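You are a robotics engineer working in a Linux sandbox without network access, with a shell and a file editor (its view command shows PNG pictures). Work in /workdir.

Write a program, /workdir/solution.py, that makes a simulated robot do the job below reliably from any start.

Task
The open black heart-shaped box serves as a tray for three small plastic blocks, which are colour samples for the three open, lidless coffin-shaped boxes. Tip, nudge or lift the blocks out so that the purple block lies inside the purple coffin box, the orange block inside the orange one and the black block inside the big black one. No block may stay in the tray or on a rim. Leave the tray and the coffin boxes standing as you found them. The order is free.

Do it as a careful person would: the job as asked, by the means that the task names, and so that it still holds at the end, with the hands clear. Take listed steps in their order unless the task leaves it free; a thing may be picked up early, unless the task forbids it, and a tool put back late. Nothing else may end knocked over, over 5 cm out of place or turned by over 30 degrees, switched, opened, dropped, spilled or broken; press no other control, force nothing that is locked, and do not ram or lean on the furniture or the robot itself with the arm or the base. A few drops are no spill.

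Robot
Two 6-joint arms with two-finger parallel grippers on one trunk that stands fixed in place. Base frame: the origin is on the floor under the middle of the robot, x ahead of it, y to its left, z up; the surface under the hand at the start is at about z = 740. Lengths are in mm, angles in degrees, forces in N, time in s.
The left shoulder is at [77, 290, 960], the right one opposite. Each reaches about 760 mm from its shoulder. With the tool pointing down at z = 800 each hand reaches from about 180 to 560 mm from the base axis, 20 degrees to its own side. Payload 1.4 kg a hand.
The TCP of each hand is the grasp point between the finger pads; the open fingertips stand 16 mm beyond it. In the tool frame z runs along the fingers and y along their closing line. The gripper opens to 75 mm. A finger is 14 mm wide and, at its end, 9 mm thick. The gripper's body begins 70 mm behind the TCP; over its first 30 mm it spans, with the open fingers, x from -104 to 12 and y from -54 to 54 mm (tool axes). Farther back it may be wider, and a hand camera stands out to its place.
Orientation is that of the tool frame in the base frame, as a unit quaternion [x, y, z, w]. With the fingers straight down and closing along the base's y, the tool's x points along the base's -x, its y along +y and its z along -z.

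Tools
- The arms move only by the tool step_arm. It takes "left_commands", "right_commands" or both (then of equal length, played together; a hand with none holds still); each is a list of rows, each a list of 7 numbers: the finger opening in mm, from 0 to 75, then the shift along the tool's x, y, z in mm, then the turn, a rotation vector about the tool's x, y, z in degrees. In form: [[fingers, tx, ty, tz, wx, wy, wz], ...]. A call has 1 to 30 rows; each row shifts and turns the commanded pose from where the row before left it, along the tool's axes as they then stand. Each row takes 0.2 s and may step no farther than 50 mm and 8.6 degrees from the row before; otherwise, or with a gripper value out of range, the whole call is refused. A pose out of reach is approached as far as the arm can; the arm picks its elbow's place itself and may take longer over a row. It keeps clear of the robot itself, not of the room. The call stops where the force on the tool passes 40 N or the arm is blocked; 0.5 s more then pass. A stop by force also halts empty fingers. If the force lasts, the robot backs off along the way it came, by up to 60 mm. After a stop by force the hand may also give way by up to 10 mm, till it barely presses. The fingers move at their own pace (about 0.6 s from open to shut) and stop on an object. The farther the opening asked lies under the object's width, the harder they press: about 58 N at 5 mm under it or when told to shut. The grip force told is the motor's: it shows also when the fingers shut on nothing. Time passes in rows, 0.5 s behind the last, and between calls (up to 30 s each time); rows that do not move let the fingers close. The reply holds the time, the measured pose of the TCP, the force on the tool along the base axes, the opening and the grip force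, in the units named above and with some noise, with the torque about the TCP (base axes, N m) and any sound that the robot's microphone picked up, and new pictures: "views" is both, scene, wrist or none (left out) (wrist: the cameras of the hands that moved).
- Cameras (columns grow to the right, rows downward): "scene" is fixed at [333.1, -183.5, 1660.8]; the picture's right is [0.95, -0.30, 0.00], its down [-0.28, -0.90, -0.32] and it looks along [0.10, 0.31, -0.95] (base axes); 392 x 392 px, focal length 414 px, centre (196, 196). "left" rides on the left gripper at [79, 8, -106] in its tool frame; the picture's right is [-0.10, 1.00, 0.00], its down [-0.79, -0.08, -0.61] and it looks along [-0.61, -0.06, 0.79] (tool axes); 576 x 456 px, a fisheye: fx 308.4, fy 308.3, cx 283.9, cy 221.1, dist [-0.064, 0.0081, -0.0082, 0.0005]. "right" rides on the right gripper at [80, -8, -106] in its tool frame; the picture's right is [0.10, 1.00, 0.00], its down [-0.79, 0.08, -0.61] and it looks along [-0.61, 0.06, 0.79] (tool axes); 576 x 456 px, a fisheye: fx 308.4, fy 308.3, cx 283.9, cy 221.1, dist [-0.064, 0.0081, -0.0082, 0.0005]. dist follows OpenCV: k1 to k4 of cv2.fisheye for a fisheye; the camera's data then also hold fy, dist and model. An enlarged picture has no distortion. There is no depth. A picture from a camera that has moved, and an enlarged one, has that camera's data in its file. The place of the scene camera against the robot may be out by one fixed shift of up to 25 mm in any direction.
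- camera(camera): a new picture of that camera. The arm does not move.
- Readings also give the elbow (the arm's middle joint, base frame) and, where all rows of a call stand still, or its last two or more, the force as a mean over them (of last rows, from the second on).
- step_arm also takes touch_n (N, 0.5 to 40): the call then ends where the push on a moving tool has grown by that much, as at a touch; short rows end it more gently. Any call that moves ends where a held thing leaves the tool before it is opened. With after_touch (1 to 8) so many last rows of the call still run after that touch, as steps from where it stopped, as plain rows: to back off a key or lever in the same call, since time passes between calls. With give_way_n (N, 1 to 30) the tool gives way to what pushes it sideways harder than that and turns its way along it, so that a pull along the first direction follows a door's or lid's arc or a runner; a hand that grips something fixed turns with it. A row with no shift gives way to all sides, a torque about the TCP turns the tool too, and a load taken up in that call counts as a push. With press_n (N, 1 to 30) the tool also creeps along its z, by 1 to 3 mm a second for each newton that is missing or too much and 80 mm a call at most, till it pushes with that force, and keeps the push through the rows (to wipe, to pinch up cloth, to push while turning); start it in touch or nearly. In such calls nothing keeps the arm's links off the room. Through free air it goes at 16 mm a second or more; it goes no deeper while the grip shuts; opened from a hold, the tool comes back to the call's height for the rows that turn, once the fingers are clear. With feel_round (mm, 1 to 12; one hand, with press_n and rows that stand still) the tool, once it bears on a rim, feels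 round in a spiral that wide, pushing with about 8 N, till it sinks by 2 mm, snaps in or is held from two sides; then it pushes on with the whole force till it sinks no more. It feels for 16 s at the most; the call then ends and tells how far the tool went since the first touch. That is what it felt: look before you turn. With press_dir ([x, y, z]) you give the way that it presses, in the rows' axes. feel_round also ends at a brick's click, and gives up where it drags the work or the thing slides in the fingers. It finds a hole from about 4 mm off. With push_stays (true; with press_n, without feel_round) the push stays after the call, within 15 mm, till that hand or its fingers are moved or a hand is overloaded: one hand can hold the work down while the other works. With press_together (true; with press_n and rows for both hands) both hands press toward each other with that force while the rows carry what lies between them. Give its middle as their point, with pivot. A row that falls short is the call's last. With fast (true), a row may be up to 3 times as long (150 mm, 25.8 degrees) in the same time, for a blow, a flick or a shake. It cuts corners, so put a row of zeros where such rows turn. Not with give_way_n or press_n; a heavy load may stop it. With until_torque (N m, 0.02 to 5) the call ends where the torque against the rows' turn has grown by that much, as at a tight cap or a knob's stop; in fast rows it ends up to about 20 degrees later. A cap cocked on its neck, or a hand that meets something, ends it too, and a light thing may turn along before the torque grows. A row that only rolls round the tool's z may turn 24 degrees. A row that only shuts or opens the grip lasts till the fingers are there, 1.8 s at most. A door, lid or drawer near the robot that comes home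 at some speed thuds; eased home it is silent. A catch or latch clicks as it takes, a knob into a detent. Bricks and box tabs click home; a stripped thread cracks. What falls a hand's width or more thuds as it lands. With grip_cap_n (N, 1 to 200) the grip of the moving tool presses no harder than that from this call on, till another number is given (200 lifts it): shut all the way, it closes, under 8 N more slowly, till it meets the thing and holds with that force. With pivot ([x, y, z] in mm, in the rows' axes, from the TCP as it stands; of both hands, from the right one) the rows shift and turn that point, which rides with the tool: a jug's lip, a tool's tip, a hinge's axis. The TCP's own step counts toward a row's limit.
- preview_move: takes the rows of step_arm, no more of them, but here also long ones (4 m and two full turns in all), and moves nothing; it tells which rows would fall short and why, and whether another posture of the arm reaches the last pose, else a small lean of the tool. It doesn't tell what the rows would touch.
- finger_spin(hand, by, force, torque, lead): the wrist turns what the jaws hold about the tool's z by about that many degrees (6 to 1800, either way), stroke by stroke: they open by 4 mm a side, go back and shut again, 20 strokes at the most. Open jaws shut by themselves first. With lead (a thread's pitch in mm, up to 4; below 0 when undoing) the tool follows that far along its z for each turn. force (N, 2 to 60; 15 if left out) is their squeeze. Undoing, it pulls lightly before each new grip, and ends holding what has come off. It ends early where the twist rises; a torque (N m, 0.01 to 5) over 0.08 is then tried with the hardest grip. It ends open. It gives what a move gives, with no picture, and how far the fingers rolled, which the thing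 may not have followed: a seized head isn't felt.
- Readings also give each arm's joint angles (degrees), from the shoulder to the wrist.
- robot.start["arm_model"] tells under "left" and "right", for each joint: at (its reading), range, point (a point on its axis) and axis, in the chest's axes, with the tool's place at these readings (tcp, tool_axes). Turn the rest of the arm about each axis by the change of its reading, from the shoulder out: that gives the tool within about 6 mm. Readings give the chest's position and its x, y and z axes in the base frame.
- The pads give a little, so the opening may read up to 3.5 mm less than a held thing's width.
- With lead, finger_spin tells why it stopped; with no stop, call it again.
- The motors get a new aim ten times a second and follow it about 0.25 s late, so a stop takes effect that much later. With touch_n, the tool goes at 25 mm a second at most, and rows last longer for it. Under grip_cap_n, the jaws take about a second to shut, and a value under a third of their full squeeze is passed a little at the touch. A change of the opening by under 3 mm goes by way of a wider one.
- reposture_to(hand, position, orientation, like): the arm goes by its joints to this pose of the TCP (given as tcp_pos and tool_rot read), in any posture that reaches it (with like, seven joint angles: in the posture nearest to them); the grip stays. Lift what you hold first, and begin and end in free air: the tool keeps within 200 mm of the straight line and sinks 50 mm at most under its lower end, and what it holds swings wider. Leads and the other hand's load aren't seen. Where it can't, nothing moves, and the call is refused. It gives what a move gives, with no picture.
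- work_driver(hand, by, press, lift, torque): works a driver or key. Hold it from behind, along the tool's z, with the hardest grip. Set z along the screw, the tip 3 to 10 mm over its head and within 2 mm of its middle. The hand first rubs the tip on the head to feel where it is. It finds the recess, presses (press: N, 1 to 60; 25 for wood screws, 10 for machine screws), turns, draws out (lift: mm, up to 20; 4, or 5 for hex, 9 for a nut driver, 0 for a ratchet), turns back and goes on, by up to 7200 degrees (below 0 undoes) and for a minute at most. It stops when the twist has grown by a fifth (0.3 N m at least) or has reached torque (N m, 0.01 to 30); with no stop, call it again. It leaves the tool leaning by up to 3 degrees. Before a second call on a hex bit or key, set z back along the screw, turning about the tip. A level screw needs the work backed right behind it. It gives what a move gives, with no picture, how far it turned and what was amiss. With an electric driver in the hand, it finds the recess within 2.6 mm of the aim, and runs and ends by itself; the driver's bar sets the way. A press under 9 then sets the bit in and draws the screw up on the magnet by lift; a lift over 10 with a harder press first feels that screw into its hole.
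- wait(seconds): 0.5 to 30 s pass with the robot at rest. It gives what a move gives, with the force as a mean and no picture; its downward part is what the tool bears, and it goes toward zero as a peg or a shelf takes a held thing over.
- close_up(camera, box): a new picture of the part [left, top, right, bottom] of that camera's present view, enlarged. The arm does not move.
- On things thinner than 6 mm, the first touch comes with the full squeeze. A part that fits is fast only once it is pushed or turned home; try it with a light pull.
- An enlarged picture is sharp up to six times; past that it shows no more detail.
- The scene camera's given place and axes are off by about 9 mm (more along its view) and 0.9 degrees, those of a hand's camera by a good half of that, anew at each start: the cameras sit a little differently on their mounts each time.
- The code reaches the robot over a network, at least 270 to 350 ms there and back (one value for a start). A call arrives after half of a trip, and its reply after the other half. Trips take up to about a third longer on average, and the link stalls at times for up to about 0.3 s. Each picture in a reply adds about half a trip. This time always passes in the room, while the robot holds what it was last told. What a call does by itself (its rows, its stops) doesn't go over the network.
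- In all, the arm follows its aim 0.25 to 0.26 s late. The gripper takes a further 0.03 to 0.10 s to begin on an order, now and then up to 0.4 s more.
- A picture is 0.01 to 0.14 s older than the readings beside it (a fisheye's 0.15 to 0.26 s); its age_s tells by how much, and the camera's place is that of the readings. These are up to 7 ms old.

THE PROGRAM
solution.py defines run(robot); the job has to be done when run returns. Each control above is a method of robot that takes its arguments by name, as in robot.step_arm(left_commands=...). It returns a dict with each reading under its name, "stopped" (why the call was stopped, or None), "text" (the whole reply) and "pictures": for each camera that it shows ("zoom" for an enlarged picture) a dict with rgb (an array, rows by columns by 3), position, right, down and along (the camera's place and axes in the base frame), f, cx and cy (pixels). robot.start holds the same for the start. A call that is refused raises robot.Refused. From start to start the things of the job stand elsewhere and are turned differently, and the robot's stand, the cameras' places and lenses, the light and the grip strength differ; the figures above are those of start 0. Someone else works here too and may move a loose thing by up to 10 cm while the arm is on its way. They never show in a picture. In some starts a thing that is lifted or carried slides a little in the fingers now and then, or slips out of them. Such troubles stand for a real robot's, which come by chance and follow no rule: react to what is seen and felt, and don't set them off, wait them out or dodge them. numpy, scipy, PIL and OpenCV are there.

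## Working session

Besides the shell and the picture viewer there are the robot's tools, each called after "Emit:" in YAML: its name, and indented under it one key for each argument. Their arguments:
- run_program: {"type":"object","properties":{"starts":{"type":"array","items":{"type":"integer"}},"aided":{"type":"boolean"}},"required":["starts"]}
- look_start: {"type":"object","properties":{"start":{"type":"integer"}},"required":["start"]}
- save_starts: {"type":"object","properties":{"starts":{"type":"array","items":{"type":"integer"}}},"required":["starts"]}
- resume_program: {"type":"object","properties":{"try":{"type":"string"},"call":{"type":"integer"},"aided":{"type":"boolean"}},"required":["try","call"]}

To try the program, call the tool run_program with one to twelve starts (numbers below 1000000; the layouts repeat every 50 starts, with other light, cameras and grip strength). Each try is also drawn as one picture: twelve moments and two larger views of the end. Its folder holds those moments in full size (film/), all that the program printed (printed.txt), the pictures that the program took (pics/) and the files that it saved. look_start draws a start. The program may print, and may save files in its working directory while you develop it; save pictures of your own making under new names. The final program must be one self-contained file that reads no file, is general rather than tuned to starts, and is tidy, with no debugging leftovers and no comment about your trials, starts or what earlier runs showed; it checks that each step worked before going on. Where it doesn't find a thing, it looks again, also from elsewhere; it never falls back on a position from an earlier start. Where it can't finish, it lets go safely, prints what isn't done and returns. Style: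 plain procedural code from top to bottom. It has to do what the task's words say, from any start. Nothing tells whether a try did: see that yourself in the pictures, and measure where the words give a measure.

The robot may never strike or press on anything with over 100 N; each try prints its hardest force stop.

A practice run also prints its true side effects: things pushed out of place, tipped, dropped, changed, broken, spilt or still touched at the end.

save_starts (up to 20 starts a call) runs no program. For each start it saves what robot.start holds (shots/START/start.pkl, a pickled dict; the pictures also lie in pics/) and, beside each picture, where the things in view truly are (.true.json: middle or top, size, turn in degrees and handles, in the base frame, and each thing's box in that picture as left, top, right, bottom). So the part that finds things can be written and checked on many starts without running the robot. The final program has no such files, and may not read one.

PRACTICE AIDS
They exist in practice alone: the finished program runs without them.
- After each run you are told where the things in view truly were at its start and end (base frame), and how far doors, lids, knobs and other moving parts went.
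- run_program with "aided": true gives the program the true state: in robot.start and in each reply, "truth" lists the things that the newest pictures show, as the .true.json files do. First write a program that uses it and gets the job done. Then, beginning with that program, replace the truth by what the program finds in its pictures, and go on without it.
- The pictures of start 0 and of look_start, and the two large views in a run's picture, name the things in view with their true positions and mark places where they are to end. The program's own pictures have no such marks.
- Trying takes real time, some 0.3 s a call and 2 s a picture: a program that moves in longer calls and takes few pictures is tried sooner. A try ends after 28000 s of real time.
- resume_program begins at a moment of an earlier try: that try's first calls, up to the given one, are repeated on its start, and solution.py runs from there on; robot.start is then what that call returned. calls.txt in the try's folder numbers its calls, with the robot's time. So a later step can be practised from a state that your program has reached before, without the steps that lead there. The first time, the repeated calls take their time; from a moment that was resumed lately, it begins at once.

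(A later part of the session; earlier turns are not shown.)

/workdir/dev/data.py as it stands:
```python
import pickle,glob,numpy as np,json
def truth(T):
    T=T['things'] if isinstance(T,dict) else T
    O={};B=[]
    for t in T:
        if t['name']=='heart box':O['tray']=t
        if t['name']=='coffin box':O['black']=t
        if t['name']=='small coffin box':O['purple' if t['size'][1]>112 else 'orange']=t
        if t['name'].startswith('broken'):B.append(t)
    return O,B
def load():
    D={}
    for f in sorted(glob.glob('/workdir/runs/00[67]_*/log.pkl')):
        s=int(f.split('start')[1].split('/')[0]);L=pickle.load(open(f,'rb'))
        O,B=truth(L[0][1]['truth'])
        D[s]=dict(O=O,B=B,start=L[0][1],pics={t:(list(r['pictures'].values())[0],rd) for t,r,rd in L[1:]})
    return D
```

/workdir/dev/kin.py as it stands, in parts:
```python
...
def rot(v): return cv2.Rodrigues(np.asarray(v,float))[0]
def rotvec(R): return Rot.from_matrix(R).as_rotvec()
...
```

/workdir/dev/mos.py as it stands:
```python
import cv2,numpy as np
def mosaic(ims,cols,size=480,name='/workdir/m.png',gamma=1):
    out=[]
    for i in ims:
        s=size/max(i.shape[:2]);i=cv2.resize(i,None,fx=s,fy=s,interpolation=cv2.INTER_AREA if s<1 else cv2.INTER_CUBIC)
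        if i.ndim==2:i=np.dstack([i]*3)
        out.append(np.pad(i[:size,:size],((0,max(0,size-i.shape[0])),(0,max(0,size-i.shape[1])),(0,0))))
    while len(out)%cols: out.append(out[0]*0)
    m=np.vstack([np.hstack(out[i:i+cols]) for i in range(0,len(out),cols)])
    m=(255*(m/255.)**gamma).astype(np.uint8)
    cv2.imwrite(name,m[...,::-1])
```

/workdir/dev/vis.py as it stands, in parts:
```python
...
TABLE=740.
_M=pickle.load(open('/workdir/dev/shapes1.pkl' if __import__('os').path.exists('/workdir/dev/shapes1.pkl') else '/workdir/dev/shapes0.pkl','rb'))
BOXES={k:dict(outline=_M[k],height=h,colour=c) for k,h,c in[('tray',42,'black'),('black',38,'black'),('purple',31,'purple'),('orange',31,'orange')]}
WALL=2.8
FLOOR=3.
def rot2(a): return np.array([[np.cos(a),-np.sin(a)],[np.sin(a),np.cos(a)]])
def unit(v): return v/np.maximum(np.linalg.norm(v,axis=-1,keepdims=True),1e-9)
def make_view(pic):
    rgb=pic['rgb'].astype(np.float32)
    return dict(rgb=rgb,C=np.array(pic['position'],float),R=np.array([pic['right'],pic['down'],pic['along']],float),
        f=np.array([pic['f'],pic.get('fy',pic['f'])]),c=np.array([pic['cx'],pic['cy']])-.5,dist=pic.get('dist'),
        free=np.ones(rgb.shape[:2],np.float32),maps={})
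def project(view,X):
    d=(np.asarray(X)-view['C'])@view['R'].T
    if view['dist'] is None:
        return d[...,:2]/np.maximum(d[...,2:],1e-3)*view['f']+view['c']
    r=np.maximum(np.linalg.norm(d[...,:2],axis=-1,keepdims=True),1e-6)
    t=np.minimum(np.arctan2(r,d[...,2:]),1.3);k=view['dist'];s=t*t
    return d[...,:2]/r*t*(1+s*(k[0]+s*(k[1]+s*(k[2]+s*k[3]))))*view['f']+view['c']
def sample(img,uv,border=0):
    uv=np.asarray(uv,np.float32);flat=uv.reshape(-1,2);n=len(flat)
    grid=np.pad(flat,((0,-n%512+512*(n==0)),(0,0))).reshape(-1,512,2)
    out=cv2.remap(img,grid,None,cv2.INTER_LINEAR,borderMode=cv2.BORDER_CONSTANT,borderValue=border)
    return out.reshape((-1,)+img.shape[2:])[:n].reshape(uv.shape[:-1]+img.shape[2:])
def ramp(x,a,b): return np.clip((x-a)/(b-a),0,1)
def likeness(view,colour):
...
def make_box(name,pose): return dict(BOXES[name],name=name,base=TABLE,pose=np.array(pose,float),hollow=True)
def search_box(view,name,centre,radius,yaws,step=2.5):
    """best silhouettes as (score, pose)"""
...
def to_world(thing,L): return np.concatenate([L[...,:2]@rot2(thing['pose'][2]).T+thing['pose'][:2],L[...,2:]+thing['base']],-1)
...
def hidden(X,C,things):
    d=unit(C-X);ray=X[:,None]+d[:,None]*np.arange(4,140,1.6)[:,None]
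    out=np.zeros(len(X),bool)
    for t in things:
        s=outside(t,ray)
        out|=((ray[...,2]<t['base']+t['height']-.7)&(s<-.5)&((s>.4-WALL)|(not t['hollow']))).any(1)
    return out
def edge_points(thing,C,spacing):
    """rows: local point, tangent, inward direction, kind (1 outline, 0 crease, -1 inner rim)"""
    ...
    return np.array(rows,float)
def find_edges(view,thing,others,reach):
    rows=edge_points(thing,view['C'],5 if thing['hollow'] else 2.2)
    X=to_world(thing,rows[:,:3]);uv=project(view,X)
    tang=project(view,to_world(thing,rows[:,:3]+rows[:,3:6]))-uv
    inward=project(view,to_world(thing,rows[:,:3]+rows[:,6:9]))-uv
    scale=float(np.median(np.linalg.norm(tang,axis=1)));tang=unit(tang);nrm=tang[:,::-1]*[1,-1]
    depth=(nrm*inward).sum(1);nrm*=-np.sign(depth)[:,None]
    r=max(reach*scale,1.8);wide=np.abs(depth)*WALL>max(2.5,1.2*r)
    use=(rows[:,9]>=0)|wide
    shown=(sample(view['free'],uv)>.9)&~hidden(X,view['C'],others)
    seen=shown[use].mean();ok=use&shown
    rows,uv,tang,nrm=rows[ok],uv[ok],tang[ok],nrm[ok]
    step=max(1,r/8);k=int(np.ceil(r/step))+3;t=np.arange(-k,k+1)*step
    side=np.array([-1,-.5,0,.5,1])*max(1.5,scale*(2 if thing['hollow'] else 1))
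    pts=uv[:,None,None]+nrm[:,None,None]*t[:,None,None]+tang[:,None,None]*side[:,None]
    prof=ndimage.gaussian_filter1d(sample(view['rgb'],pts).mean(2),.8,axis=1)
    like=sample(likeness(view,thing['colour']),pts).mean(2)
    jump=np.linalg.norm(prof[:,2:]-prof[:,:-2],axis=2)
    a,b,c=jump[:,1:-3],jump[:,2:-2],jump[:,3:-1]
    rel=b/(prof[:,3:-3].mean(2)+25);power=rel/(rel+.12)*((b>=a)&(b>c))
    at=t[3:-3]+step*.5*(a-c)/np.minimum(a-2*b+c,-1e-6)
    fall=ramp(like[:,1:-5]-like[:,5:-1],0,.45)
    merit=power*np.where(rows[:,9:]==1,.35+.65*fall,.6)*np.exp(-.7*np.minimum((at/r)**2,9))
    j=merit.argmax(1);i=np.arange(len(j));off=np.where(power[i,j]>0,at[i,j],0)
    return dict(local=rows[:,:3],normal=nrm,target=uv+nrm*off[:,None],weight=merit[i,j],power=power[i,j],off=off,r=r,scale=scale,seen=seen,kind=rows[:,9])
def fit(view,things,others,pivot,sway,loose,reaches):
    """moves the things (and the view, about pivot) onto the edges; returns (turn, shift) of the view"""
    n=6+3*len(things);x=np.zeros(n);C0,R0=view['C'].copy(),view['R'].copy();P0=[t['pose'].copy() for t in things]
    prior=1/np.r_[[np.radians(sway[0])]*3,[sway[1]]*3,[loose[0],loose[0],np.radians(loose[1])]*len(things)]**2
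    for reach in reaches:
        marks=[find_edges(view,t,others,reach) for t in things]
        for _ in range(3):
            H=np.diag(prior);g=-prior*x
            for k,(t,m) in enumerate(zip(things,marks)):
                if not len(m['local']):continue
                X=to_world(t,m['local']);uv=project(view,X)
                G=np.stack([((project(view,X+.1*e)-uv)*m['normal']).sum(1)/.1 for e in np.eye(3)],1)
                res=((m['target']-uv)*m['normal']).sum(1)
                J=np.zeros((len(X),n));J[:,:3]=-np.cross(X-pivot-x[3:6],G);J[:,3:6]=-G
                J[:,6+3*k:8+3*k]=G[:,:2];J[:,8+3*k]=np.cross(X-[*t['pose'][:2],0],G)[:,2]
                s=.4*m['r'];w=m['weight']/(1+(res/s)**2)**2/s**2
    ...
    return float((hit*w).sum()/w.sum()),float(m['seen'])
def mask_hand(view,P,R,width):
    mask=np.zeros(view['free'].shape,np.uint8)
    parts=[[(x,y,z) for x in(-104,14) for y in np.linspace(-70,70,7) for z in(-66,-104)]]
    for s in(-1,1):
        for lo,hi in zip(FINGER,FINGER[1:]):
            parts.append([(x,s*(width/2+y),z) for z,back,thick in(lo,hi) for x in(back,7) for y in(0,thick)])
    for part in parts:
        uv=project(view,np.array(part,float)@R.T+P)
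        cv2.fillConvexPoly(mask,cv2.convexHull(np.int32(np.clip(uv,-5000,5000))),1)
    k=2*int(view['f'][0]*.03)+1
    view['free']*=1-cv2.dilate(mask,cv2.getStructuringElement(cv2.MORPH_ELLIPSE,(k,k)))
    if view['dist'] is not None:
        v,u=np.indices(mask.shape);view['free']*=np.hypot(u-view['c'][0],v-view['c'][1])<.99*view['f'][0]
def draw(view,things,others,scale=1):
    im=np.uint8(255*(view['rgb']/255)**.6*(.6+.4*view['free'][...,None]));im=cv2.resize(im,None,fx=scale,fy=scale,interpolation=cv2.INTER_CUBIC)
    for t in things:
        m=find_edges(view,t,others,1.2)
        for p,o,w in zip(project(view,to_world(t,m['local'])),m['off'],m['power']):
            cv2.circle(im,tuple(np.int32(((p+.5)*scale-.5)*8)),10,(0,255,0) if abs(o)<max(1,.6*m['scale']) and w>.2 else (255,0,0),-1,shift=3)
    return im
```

View /workdir/m.png

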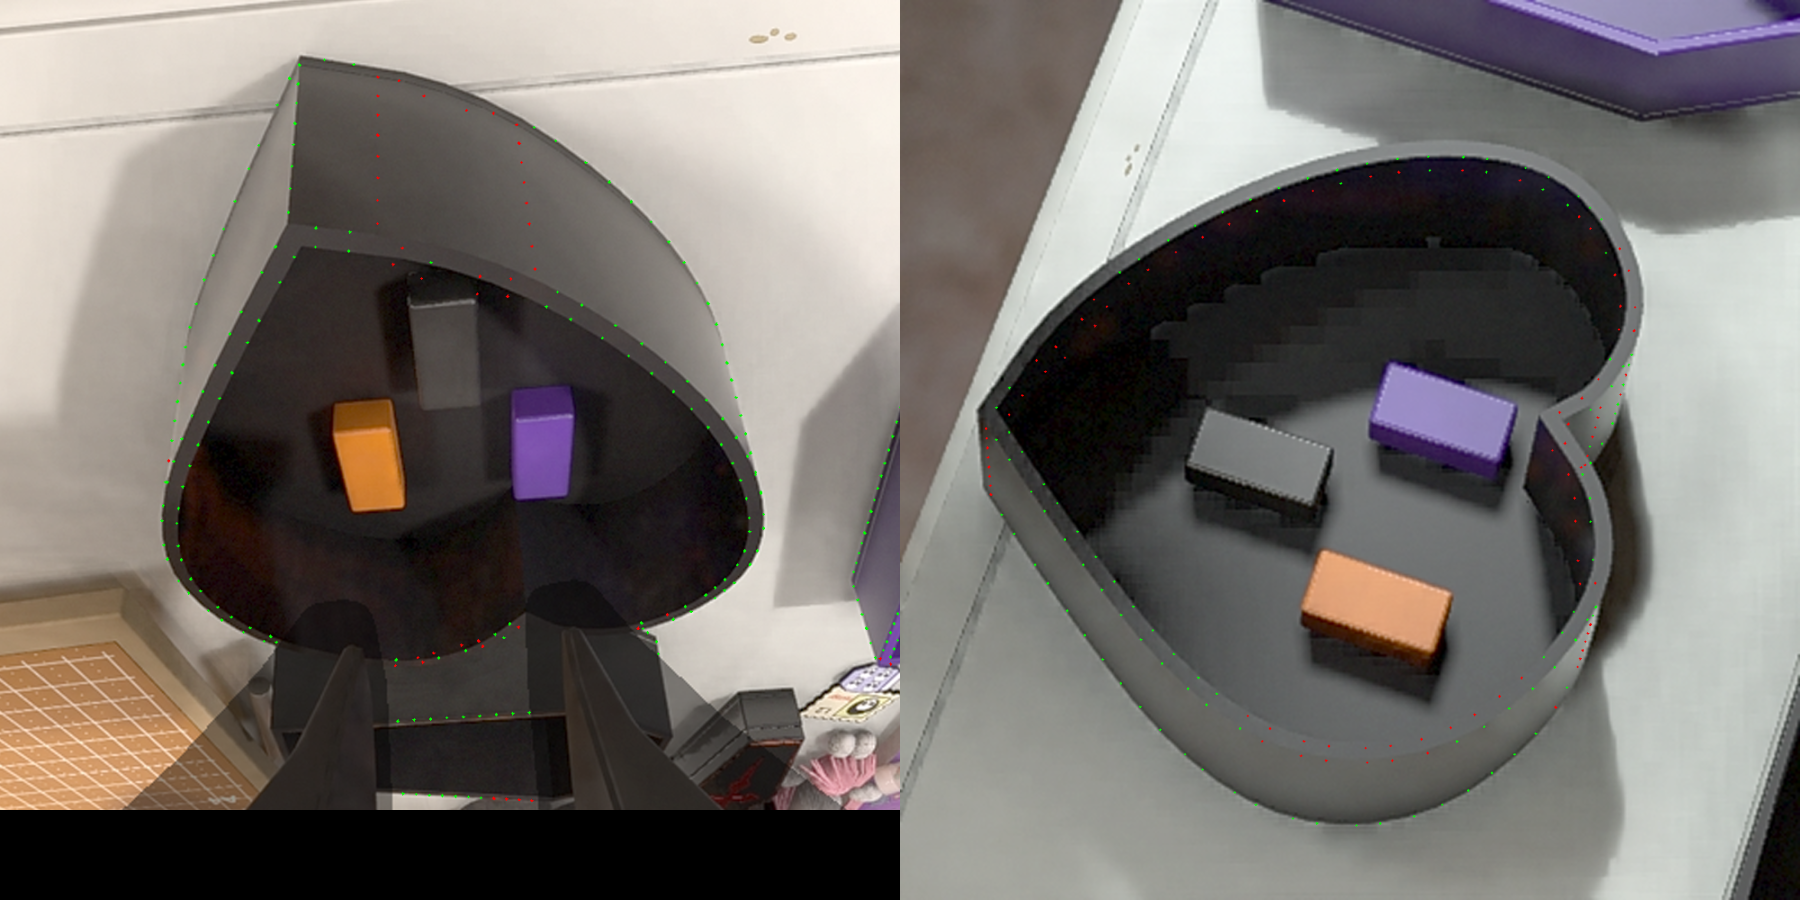

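```bash
cd /workdir/dev; python3 - <<'E'
s=open('vis.py').read()
a=s.index('def find_edges');b=s.index('def mask_hand')
new='''def find_edges(view,thing,others,reach):
    rows=edge_points(thing,view['C'],5 if thing['hollow'] else 2.2)
    X=to_world(thing,rows[:,:3]);uv=project(view,X)
    tang=project(view,to_world(thing,rows[:,:3]+rows[:,3:6]))-uv
    inward=project(view,to_world(thing,rows[:,:3]+rows[:,6:9]))-uv
    scale=float(np.median(np.linalg.norm(tang,axis=1)));tang=unit(tang);nrm=tang[:,::-1]*[1,-1]
    depth=(nrm*inward).sum(1);nrm*=-np.sign(depth)[:,None]
    use=(rows[:,9]>=0)|(np.abs(depth)*WALL>3)
    shown=(sample(view['free'],uv)>.9)&~hidden(X,view['C'],others)
    seen=shown[use].mean();ok=use&shown
    rows,X,uv,tang,nrm=rows[ok],X[ok],uv[ok],tang[ok],nrm[ok]
    k=int(min(reach*scale,60))+6;t=np.arange(-k,k+1.)
    side=np.array([-1,-.5,0,.5,1])*max(1.5,scale*(2 if thing['hollow'] else 1))
    pts=uv[:,None,None]+nrm[:,None,None]*t[:,None,None]+tang[:,None,None]*side[:,None]
    prof=ndimage.gaussian_filter1d(sample(view['rgb'],pts).mean(2),.8,axis=1)
    like=sample(likeness(view,thing['colour']),pts).mean(2)
    jump=np.linalg.norm(prof[:,2:]-prof[:,:-2],axis=2)
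    a,b,c=jump[:,1:-3],jump[:,2:-2],jump[:,3:-1]
    rel=b/(prof[:,3:-3].mean(2)+25);power=rel**2/(rel**2+.1**2)*((b>=a)&(b>c))
    at=t[3:-3]+np.clip(.5*(a-c)/np.minimum(a-2*b+c,-1e-6),-1,1)
    fall=ramp(like[:,1:-5]-like[:,5:-1],0,.4)
    merit=power*np.where(rows[:,9:]==1,.6+.4*fall,.6)
    j=np.argsort(-merit,axis=1)[:,:6]
    G=np.stack([((project(view,X+.1*e)-uv)*nrm).sum(1)/.1 for e in np.eye(3)],1)
    return dict(X=X,G=G,local=rows[:,:3],kind=rows[:,9],off=np.take_along_axis(at,j,1),merit=np.take_along_axis(merit,j,1),
                scale=scale,fine=max(.8,.45*scale),seen=seen)
def fit(view,things,others,pivot,sway,loose,reach,tries=60):
    """moves the things (and the view, about pivot) onto the edges; returns (turn, shift) of the view"""
    n=6+3*len(things);x=np.zeros(n);C0,R0=view['C'].copy(),view['R'].copy();P0=[t['pose'].copy() for t in things]
    spread=np.r_[[np.radians(sway[0])]*3,[sway[1]]*3,[loose[0],loose[0],np.radians(loose[1])]*len(things)]
    rng=np.random.default_rng(0)
    for span,count in((reach,tries),(reach/2.5,tries//3),(1.5,1)):
        marks=[find_edges(view,t,others,span) for t in things];Js=[]
        for k,(t,m) in enumerate(zip(things,marks)):
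            J=np.zeros((len(m['X']),n));J[:,:3]=-np.cross(m['X']-pivot-x[3:6],m['G']);J[:,3:6]=-m['G']
            J[:,6+3*k:8+3*k]=m['G'][:,:2];J[:,8+3*k]=np.cross(m['X']-[*t['pose'][:2],0],m['G'])[:,2]
            Js.append(J*spread)
        J=np.vstack(Js)
        if len(J)<10: break
        off,merit=(np.vstack([m[key] for m in marks]) for key in('off','merit'))
        scale,fine=(np.concatenate([np.full(len(m['X']),m[key]) for m in marks]) for key in('scale','fine'))
        JJ=(J[:,:,None]*J[:,None,:]).reshape(len(J),-1);Jmm=J/scale[:,None]
        cov=np.linalg.inv(np.eye(n)+Jmm.T@Jmm/len(J)/(span/4)**2)
        Y=rng.multivariate_normal(np.zeros(n),cov,max(count,1));Y[0]=0
        for blur in np.geomspace(max(span/3.5,.5),.4,7):
            s=np.maximum(blur*scale,fine)
            pull=merit*np.exp(-.5*((off-(Y@J.T)[...,None])/s[:,None])**2)
            j=pull.argmax(2);w=pull.max(2)/s**2
            H=(w@JJ).reshape(-1,n,n)+np.eye(n)
            Y=np.linalg.solve(H,((w*off[np.arange(len(J)),j])@J-x/spread)[...,None])[...,0]
        pull=merit*np.exp(-.5*((off-(Y@J.T)[...,None])/(1.3*fine[:,None]))**2)
        x=x+spread*Y[np.argmax(pull.max(2).sum(1)-.5*((Y+x/spread)**2).sum(1))];E=rot(x[:3])
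        view['C']=pivot+E@(C0-pivot)+x[3:6];view['R']=R0@E.T
        for k,t in enumerate(things): t['pose']=P0[k]+x[6+3*k:9+3*k]
    return rot(x[:3]),x[3:6]
def hits(m): return (m['merit']*np.exp(-.5*(m['off']/(1.3*m['fine']))**2)).max(1)
def support(view,thing,others):
    m=find_edges(view,thing,others,1.5)
    if len(m['off'])<8: return 0,0
    return float(hits(m).sum()/np.where(m['kind']==1,1,.45).sum()),float(m['seen'])
'''
s=s[:a]+new+s[b:]
a=s.index("        m=find_edges(view,t,others,1.2)\n        for p")
s=s[:a]+'''        m=find_edges(view,t,others,1.5)
        for p,w in zip(project(view,m['X']),hits(m)):
            cv2.circle(im,tuple(np.int32(((p+.5)*scale-.5)*8)),12,(0,255,0) if w>.25 else (255,0,0),-1,shift=3)
    return im
'''
open('vis.py','w').write(s)
import pickle,numpy as np
M=pickle.load(open('shapes1.pkl','rb'));O=pickle.load(open('shapes0.pkl','rb'))['tray']
ax=O[16]-O[0];ax/=np.linalg.norm(ax);B=np.array([[ax[1],-ax[0]],ax]);L=(O-O[0])@B.T
h=(L[:17]+L[(-np.arange(17))%32]*[-1,1])/2;print(np.abs(L[:17]-h).max(0))
M['tray']=np.vstack([h,h[15:0:-1]*[-1,1]])@B+O[0];pickle.dump(M,open('shapes1.pkl','wb'))
E
cat > ba.py <<'E'
from vis import *
from data import *
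np.set_printoptions(precision=1,suppress=True,linewidth=170)
RES=pickle.load(open('/tmp/res.pkl','rb'));D=load()
good=[r for r in RES if r[0] in(0,14,5,8) and (r[0],r[1]) not in[(0,'over_purple'),(5,'over_orange'),(8,'over_black')]]
names=list(BOXES);off={};n=0
for k in names: off[k]=n;n+=BOXES[k]['outline'].size+2
walls={}
for it in range(5):
    HH=np.zeros((n,n));gg=np.zeros(n);sup={k:[] for k in names};dp=[]
    for s,tag,v,z,T,P,R,rd in good:
        A=[make_box(k,[*D[s]['O'][k]['centre'][:2],np.radians(D[s]['O'][k]['yaw'])]) for k in names];A0=[t['pose'].copy() for t in A]
        fit(v,A,A,P,(2,6),(1,1.5),8 if it<2 else 3,30);z['C'],z['R']=v['C'].copy(),v['R'].copy()
        dp.append([(t['pose']-p)*[1,1,57.3] for t,p in zip(A,A0)])
        H=np.zeros((18+n,18+n));g=np.zeros(18+n)
        H[np.arange(18),np.arange(18)]=1/np.r_[[.1]*3,[20]*3,[.6,.6,.03]*4]**2
        for k,t in enumerate(A): g[6+3*k:9+3*k]-=H.diagonal()[6+3*k:9+3*k]*(t['pose']-A0[k])
        for view,ww in((v,.3),(z,.6)):
          for k,t in enumerate(A):
            m=find_edges(view,t,A,3)
            if len(m['local'])<10: continue
            if view is z and m['seen']>.5: sup[t['name']].append(support(view,t,A)[0])
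            X,G=m['X'],m['G'];sg=max(m['fine'],[1,.8,.6,.5,.4][it]*m['scale'])
            pull=m['merit']*np.exp(-.5*(m['off']/sg)**2);res=m['off'][np.arange(len(X)),pull.argmax(1)];w=ww*pull.max(1)/sg**2
            J=np.zeros((len(X),18+n));J[:,:3]=-np.cross(X-P,G);J[:,3:6]=-G
            J[:,6+3*k:8+3*k]=G[:,:2];J[:,8+3*k]=np.cross(X-[*t['pose'][:2],0],G)[:,2]
            Gl=G[:,:2]@rot2(t['pose'][2]);O=t['outline'];E=np.roll(O,-1,0)-O;N=unit(E)[:,::-1]*[1,-1];o=18+off[t['name']]
            for i,L in enumerate(m['local']):
                p=L[:2]+(m['kind'][i]==-1)*WALL*N
                a=np.clip(((p-O)*E).sum(1)/(E*E).sum(1),0,1);e=np.linalg.norm(O+E*a[:,None]-p,axis=1).argmin();e2=(e+1)%len(O)
                J[i,o+2*e:o+2*e+2]+=Gl[i]*(1-a[e]);J[i,o+2*e2:o+2*e2+2]+=Gl[i]*a[e]
                J[i,o+O.size]=G[i,2]*L[2]/t['height']
                if m['kind'][i]==-1: J[i,o+O.size+1]=-Gl[i]@N[e]
            H+=J.T@(J*w[:,None]);g+=J.T@(w*res)
        K=np.linalg.solve(H[:18,:18],H[:18,18:]);HH+=H[18:,18:]-H[18:,:18]@K;gg+=g[18:]-K.T@g[:18]
    D2=np.kron(2*np.eye(32)-np.roll(np.eye(32),1,0)-np.roll(np.eye(32),-1,0),np.eye(2));HH[:64,:64]+=100*D2.T@D2
    x=np.linalg.solve(HH+np.eye(n)*2,gg)
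    for k in names:
        b=BOXES[k];o=off[k];m=b['outline'].size
        b['outline']=b['outline']+x[o:o+m].reshape(-1,2);b['height']+=x[o+m];walls[k]=2.8+x[o+m+1]
    print(it,[(k,np.ptp(BOXES[k]['outline'],axis=0),round(BOXES[k]['height'],1),round(walls[k],1),round(np.mean(sup[k]),2)) for k in names],np.mean(dp,0)[0])
print(BOXES['tray']['outline'].round(1).tolist())
pickle.dump({k:BOXES[k]['outline'].round(1) for k in names},open('shapes1.pkl','wb'))
E
time python3 ba.py | sed 's/np.float64//g; s/array//g'
```

```text
[4.53088166 4.21854275]
0 [('tray', ([121.5, 121.5]), (42.1), (2.8), (0.27)), ('black', ([ 74.1, 127.3]), (37.9), (2.7), (0.65)), ('purple', ([ 53.2, 112.5]), (30.7), (3.0), (0.69)), ('orange', ([ 53.6, 110.4]), (30.5), (2.9), (0.7))] [ 0.2 -1.1 -1.9]
1 [('tray', ([121.7, 120.8]), (42.4), (2.8), (0.3)), ('black', ([ 74.1, 127.4]), (38.0), (2.7), (0.68)), ('purple', ([ 53.2, 112.6]), (30.7), (3.0), (0.68)), ('orange', ([ 53.6, 110.6]), (30.4), (2.9), (0.7))] [ 0.  -0.8 -1.6]
2 [('tray', ([122. , 120.2]), (42.6), (2.8), (0.35)), ('black', ([ 74.1, 127.4]), (38.1), (2.8), (0.66)), ('purple', ([ 53.2, 112.6]), (30.7), (2.9), (0.68)), ('orange', ([ 53.7, 110.8]), (30.3), (2.9), (0.73))] [ 0.  -1.  -1.8]
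3 [('tray', ([122.3, 119.7]), (42.8), (2.8), (0.4)), ('black', ([ 74.1, 127.4]), (38.1), (2.8), (0.66)), ('purple', ([ 53.3, 112.7]), (30.7), (2.9), (0.68)), ('orange', ([ 53.6, 110.7]), (30.3), (2.9), (0.71))] [-0.  -0.9 -1.8]
4 [('tray', ([122.6, 119.3]), (42.8), (2.8), (0.43)), ('black', ([ 74.1, 127.4]), (38.1), (2.8), (0.66)), ('purple', ([ 53.4, 112.7]), (30.7), (2.9), (0.68)), ('orange', ([ 53.5, 110.5]), (30.3), (2.9), (0.71))] [-0.1 -0.7 -1.8]
[[21.3, -57.8], [28.6, -48.3], [35.8, -38.6], [42.8, -28.7], [49.3, -18.4], [54.7, -7.7], [58.4, 3.5], [59.9, 15.2], [58.8, 27.0], [55.0, 38.3], [48.1, 48.3], [38.5, 56.0], [27.1, 60.6], [14.8, 61.5], [3.2, 58.2], [-6.4, 51.2], [-11.8, 41.2], [-22.6, 47.1], [-34.7, 48.0], [-46.0, 44.4], [-55.0, 36.9], [-60.7, 26.8], [-62.8, 15.3], [-61.1, 3.5], [-56.3, -7.6], [-49.5, -17.9], [-41.4, -27.0], [-32.4, -34.9], [-22.5, -41.4], [-12.1, -46.8], [-1.3, -51.2], [9.8, -54.8]]
real	0m55.038s
user	1m37.436s
sys	0m1.345s
```

```bash
cd /workdir/dev; python3 - <<'E'
import pickle
M=pickle.load(open('shapes1.pkl','rb'));M['tray']=pickle.load(open('shapes0.pkl','rb'))['tray'];pickle.dump(M,open('shapes1.pkl','wb'))
E
sed -i 's/for it in range(5)/for it in range(7)/; s/\[1,.8,.6,.5,.4\]/[2,1.5,1,.8,.6,.5,.4]/; s/find_edges(view,t,A,3)/find_edges(view,t,A,4)/; s/fit(v,A,A,P,(2,6),(1,1.5)/fit(v,A,A,P,(2,6),(1,2.5)/' ba.py; export OMP_NUM_THREADS=1; python3 ba.py | sed 's/np.float64//g; s/array//g' | cut -c1-700 | sed "s/('black.*\] \[/[/"
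cat > t3.py <<'E'
from vis import *
from data import *
from mos import *
RES=pickle.load(open('/tmp/res.pkl','rb'));D=load();ims=[]
for s,tag,v,z,T,P,R,rd in RES:
    if (s,tag) in[(5,'hover')]:
        A=[make_box(k,[*D[s]['O'][k]['centre'][:2],np.radians(D[s]['O'][k]['yaw'])]) for k in BOXES]
        fit(v,A,A,P,(2,6),(1,2),8);z['C'],z['R']=v['C'].copy(),v['R'].copy()
        fit(z,A,A,P,(2,6),(.4,.4),3);ims.append(draw(z,A,A,2)[200:1100,100:1100])
for s in(27,):
    t=D[s]['O']['tray'];v=make_view(D[s]['pics']['scene_tray'][0])
    b=make_box('tray',search_box(v,'tray',t['centre'][:2],45,[np.radians(t['yaw'])])[0][1])
    fit(v,[b],[b],v['C'].copy(),(.3,20),(50,10),12);ims.append(draw(v,[b],[b],2));print(support(v,b,[b]),v['C']-D[s]['pics']['scene_tray'][0]['position'])
mosaic(ims,2,700)
E
python3 t3.py
```

```text
0 [('tray', ([124.2, 118.8]), (42.0), (2.5), (0.41)), [ 1.  -0.  -1.6]
1 [('tray', ([124.2, 118.3]), (41.9), (2.6), (0.44)), [ 0.4  0.  -1.3]
2 [('tray', ([124.3, 118. ]), (41.8), (2.8), (0.47)), [-0.  -0.  -0.4]
3 [('tray', ([124.6, 117.8]), (41.7), (2.8), (0.51)), [-0.1 -0.   0.1]
4 [('tray', ([124.8, 117.6]), (41.7), (2.9), (0.54)), [-0.  -0.   0.2]
5 [('tray', ([125. , 117.4]), (41.7), (2.9), (0.56)), [-0.  -0.   0.2]
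6 [('tray', ([125.2, 117.2]), (41.7), (2.9), (0.56)), [-0.1 -0.   0.2]
[[20.9, -59.2], [28.6, -49.2], [36.2, -39.4], [43.5, -29.5], [50.3, -19.3], [56.3, -8.9], [60.8, 1.9], [62.8, 13.1], [61.7, 24.4], [57.3, 35.3], [49.7, 44.8], [39.6, 51.9], [28.1, 56.5], [16.0, 58.1], [4.2, 56.2], [-6.1, 50.6], [-13.0, 41.5], [-22.5, 49.0], [-34.4, 51.0], [-46.0, 48.0], [-55.4, 40.5], [-61.1, 30.2], [-62.4, 18.4], [-60.0, 6.5], [-55.1, -4.8], [-48.5, -15.4], [-40.6, -25.0], [-31.9, -33.6], [-22.5, -41.4], [-12.5, -47.9], [-1.8, -53.0], [9.4, -56.6]]
(0.7708034602345538, 0.9896373056994818) [ 0.11500274 -1.01476291 -4.55919168]
```

View /workdir/m.png

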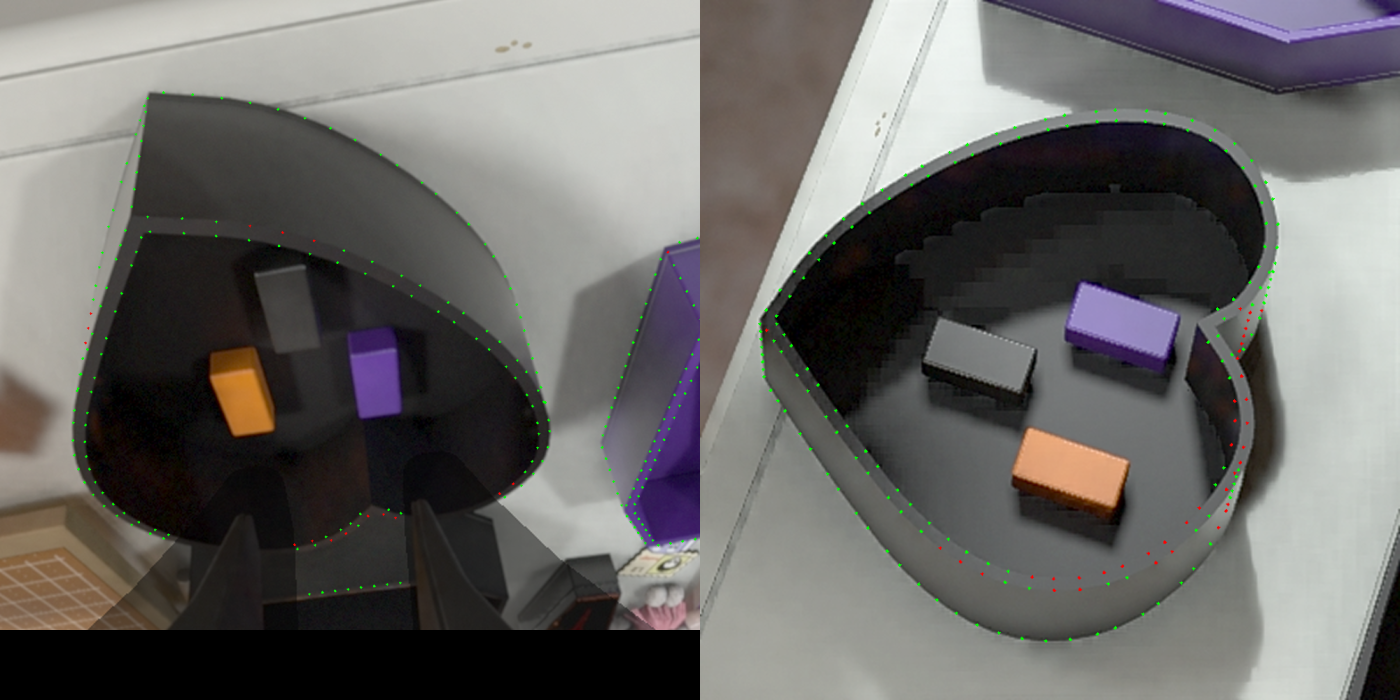

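```bash
cd /workdir/dev; sed -i "s/('purple',31,'purple'),('orange',31,'orange')/('purple',30.7,'purple'),('orange',30.4,'orange')/; s/^WALL=2.8/WALL=2.9/" vis.py; cat > t4.py <<'E'
from vis import *
from data import *
from mos import *
D=load();ims=[]
for s,tag,sg in[(5,'survey_z',-1),(5,'survey_z',1),(14,'survey_z',-1),(14,'survey_z',1),(5,'over_purple_z',0),(8,'over_orange_z',0)]:
    pic,rd=D[s]['pics'][tag];v=make_view(pic);P,R=np.array(rd['left_tcp_pos']),Rot.from_quat(rd['left_tool_rot']).as_matrix();w=rd['left_gripper_width']
    c=project(v,np.array([7,sg*(w/2+3),-3])@R.T+P);k=4
    M=np.array([[k,0,300-k*c[0]],[0,k,300-k*c[1]]]);im=cv2.warpAffine(np.uint8(255*(v['rgb']/255)**.5),M,(600,600),flags=cv2.INTER_CUBIC)
    for g in(-1,1):
        for X in[(7,g*w/2,16),(7,g*w/2,0),(7,g*w/2,-20),(-6,g*w/2,16),(-20,g*w/2,0)]:
            cv2.circle(im,tuple(np.int32(M@np.r_[project(v,np.array(X)@R.T+P),1])),3,(0,255,0) if X[0]>0 else (255,0,0),-1)
    ims.append(im)
mosaic(ims,3,500)
E
python3 t4.py
```

```text
(no output)
```

View /workdir/m.png

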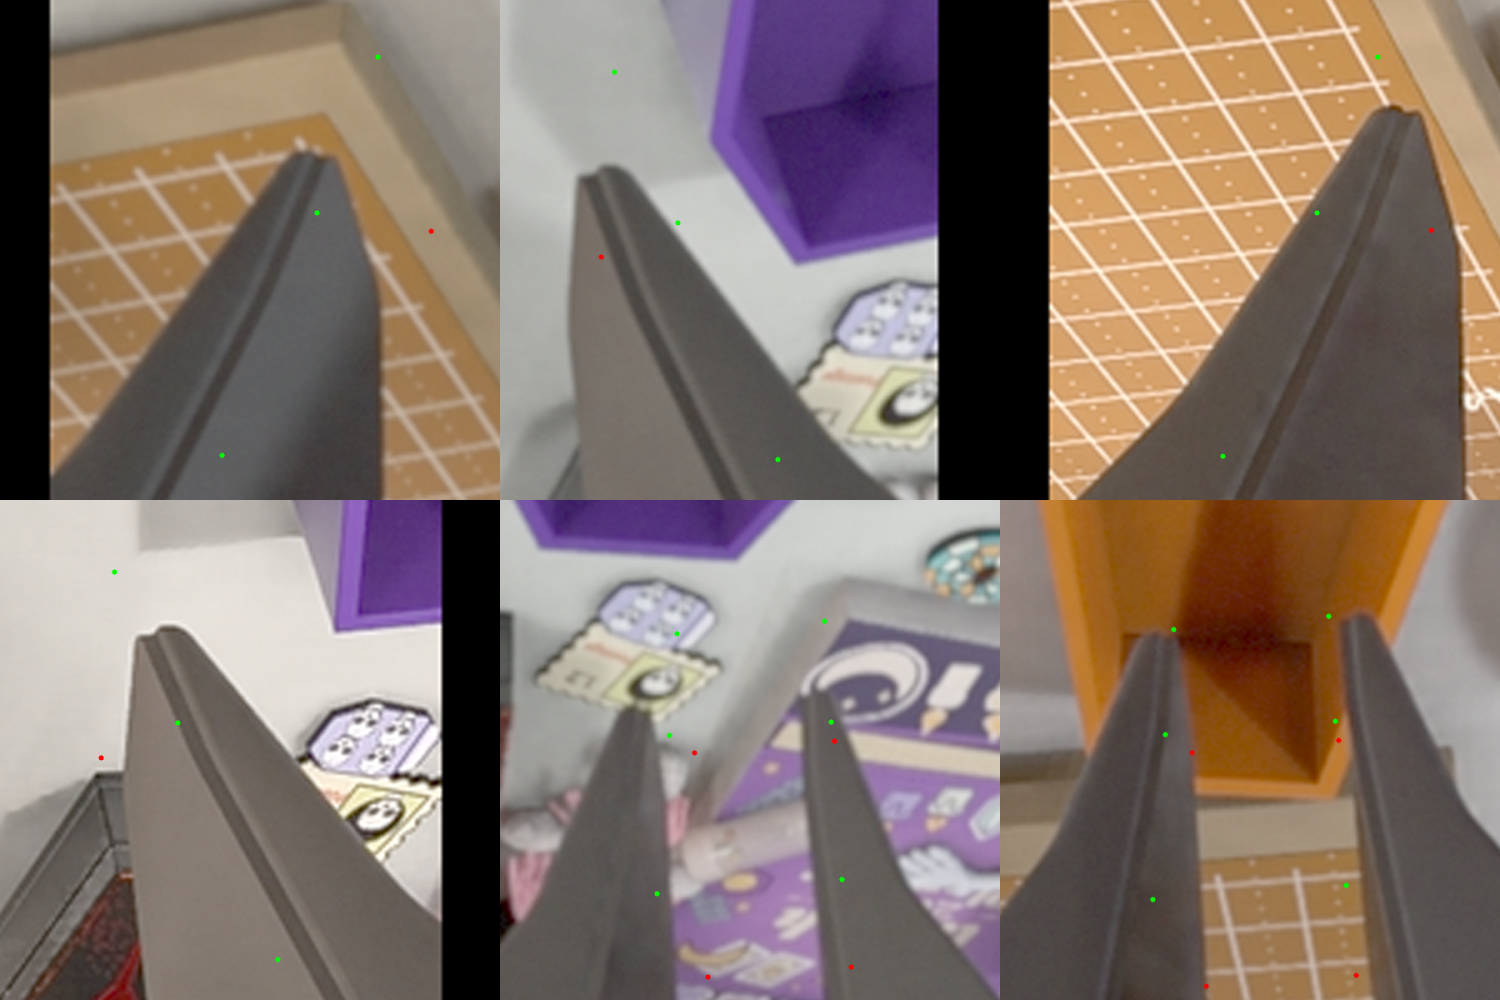

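```bash
cd /workdir/dev; python3 - <<'E'
s=open('vis.py').read()
s=s.replace("rows=edge_points(thing,view['C'],5 if thing['hollow'] else 2.2)","rows=thing['rows'] if 'rows' in thing else edge_points(thing,view['C'],5 if thing['hollow'] else 2.2)")
s=s.replace("local=rows[:,:3],kind","index=np.flatnonzero(ok),local=rows[:,:3],kind")
s+='''
TIP=np.array([.5,4,12,12,42,.5,0,16])
def finger_edges(width,p=None):
    g,t0,t1,a,b,g2,cx,z=TIP if p is None else p
    rows=[]
    for s in(-1,1):
        A,B,C,D,E=(np.array([x,s*(width/2+y),zz]) for x,y,zz in[(6,g,z),(6,t0,z),(6+cx,t1,-14),(6-a,g,z),(6-b,g2,-14)])
        for u,v,n,inward in[(A,B,4,(0,0,-1)),(B,C,16,(0,-s,0)),(A,D,6,(0,s,0)),(D,E,12,(0,s,0))]:
            rows+=[[*(u+(v-u)*(i+1)/(n+1)),*unit(v-u),*inward,1] for i in range(n)]
    return dict(rows=np.array(rows),pose=np.zeros(3),base=0,hollow=False,colour='black')
def in_tool(view,P,R):
    view['C']=(view['C']-P)@R;view['R']=view['R']@R
    return view
'''
open('vis.py','w').write(s)
E
cat > baf.py <<'E'
import vis
from vis import *
from data import *
from mos import *
np.set_printoptions(precision=2,suppress=True,linewidth=170)
D=load();V={}
for s,d in D.items():
    V[s]=[]
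    for tag in['survey_z','hover_z','low_z','over_purple_z','over_orange_z']:
        pic,rd=d['pics'][tag];P,R=np.array(rd['left_tcp_pos']),Rot.from_quat(rd['left_tool_rot']).as_matrix()
        V[s].append((in_tool(make_view(pic),P,R),rd['left_gripper_width']))
p=TIP.copy()
for it in range(6):
    HH=np.zeros((8,8));gg=np.zeros(8);out=[];ims=[]
    for s,L in V.items():
        v=dict(L[0][0]);f=finger_edges(L[0][1],p);E,d=fit(v,[f],[],np.zeros(3),(.4,5),(.001,.001),14,200)
        H=np.zeros((14,14));g=np.zeros(14);H[range(6),range(6)]=1/np.r_[[.007]*3,[5]*3]**2;g[:6]=-H.diagonal()[:6]*np.r_[rotvec(E),d];sup=[]
        for u,w in L:
            u=dict(u,C=v['C'],R=v['R']);f=finger_edges(w,p);m=find_edges(u,f,[],3);sup.append(support(u,f,[])[0])
            if len(m['X'])<10:continue
            sg=max(m['fine']*.7,[1,.8,.6,.4,.3,.3][it]*m['scale']);pull=m['merit']*np.exp(-.5*(m['off']/sg)**2);res=m['off'][np.arange(len(pull)),pull.argmax(1)];w_=pull.max(1)/sg**2
            J=np.zeros((len(res),14));J[:,:3]=-np.cross(m['X'],m['G']);J[:,3:6]=-m['G']
            for k in range(7): J[:,6+k]=((finger_edges(w,p+np.eye(8)[k])['rows'][m['index'],:3]-m['X'])*m['G']).sum(1)
            H+=J.T@(J*w_[:,None]);g+=J.T@(w_*res)
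            if s==5 and w>70 or s==8 and w<20: ims.append(draw(u,[f],[],2))
        K=np.linalg.solve(H[:6,:6],H[:6,6:]);HH+=H[6:,6:]-H[6:,:6]@K;gg+=g[6:]-K.T@g[:6]
        out.append((s,np.degrees(rotvec(E)),d,np.array(sup)))
    p+=np.linalg.solve(HH+np.eye(8)*.5,gg);print(p)
for o in out:print(*o)
mosaic(ims[:2],2,700)
E
OMP_NUM_THREADS=1 python3 baf.py
```

```text
[ 0.02  3.13 11.72 11.41 41.76  0.76 -1.65 16.  ]
[-0.07  2.47 11.3  12.16 39.94  0.77 -2.92 16.  ]
[-0.05  2.48 10.16 12.68 38.61  0.7  -1.92 16.  ]
[-0.03  2.57  9.39 12.79 37.7   0.62 -1.07 16.  ]
[-0.02  2.64  8.89 12.77 37.37  0.59 -0.49 16.  ]
[-0.01  2.71  8.56 12.73 37.22  0.57 -0.12 16.  ]
27 [ 0.24 -0.15 -0.26] [2.98 0.52 2.  ] [0.9  0.51 0.46 0.78 0.87]
0 [ 0.15 -0.09  0.17] [ 0.58 -1.47  2.35] [0.91 0.67 0.48 0.92 0.87]
14 [ 0.07 -0.12 -0.26] [ 2.96 -1.45 -0.06] [0.9  0.53 0.54 0.79 0.92]
33 [ 0.25 -0.17 -0.06] [ 1.13 -1.17 -3.06] [0.93 0.59 0.58 0.88 0.86]
5 [ 0.14 -0.1  -0.07] [2.76 2.88 4.26] [0.92 0.48 0.44 0.84 0.88]
8 [-0.09 -0.13  0.17] [-4.49 -0.78  5.58] [0.93 0.51 0.44 0.82 0.86]
```

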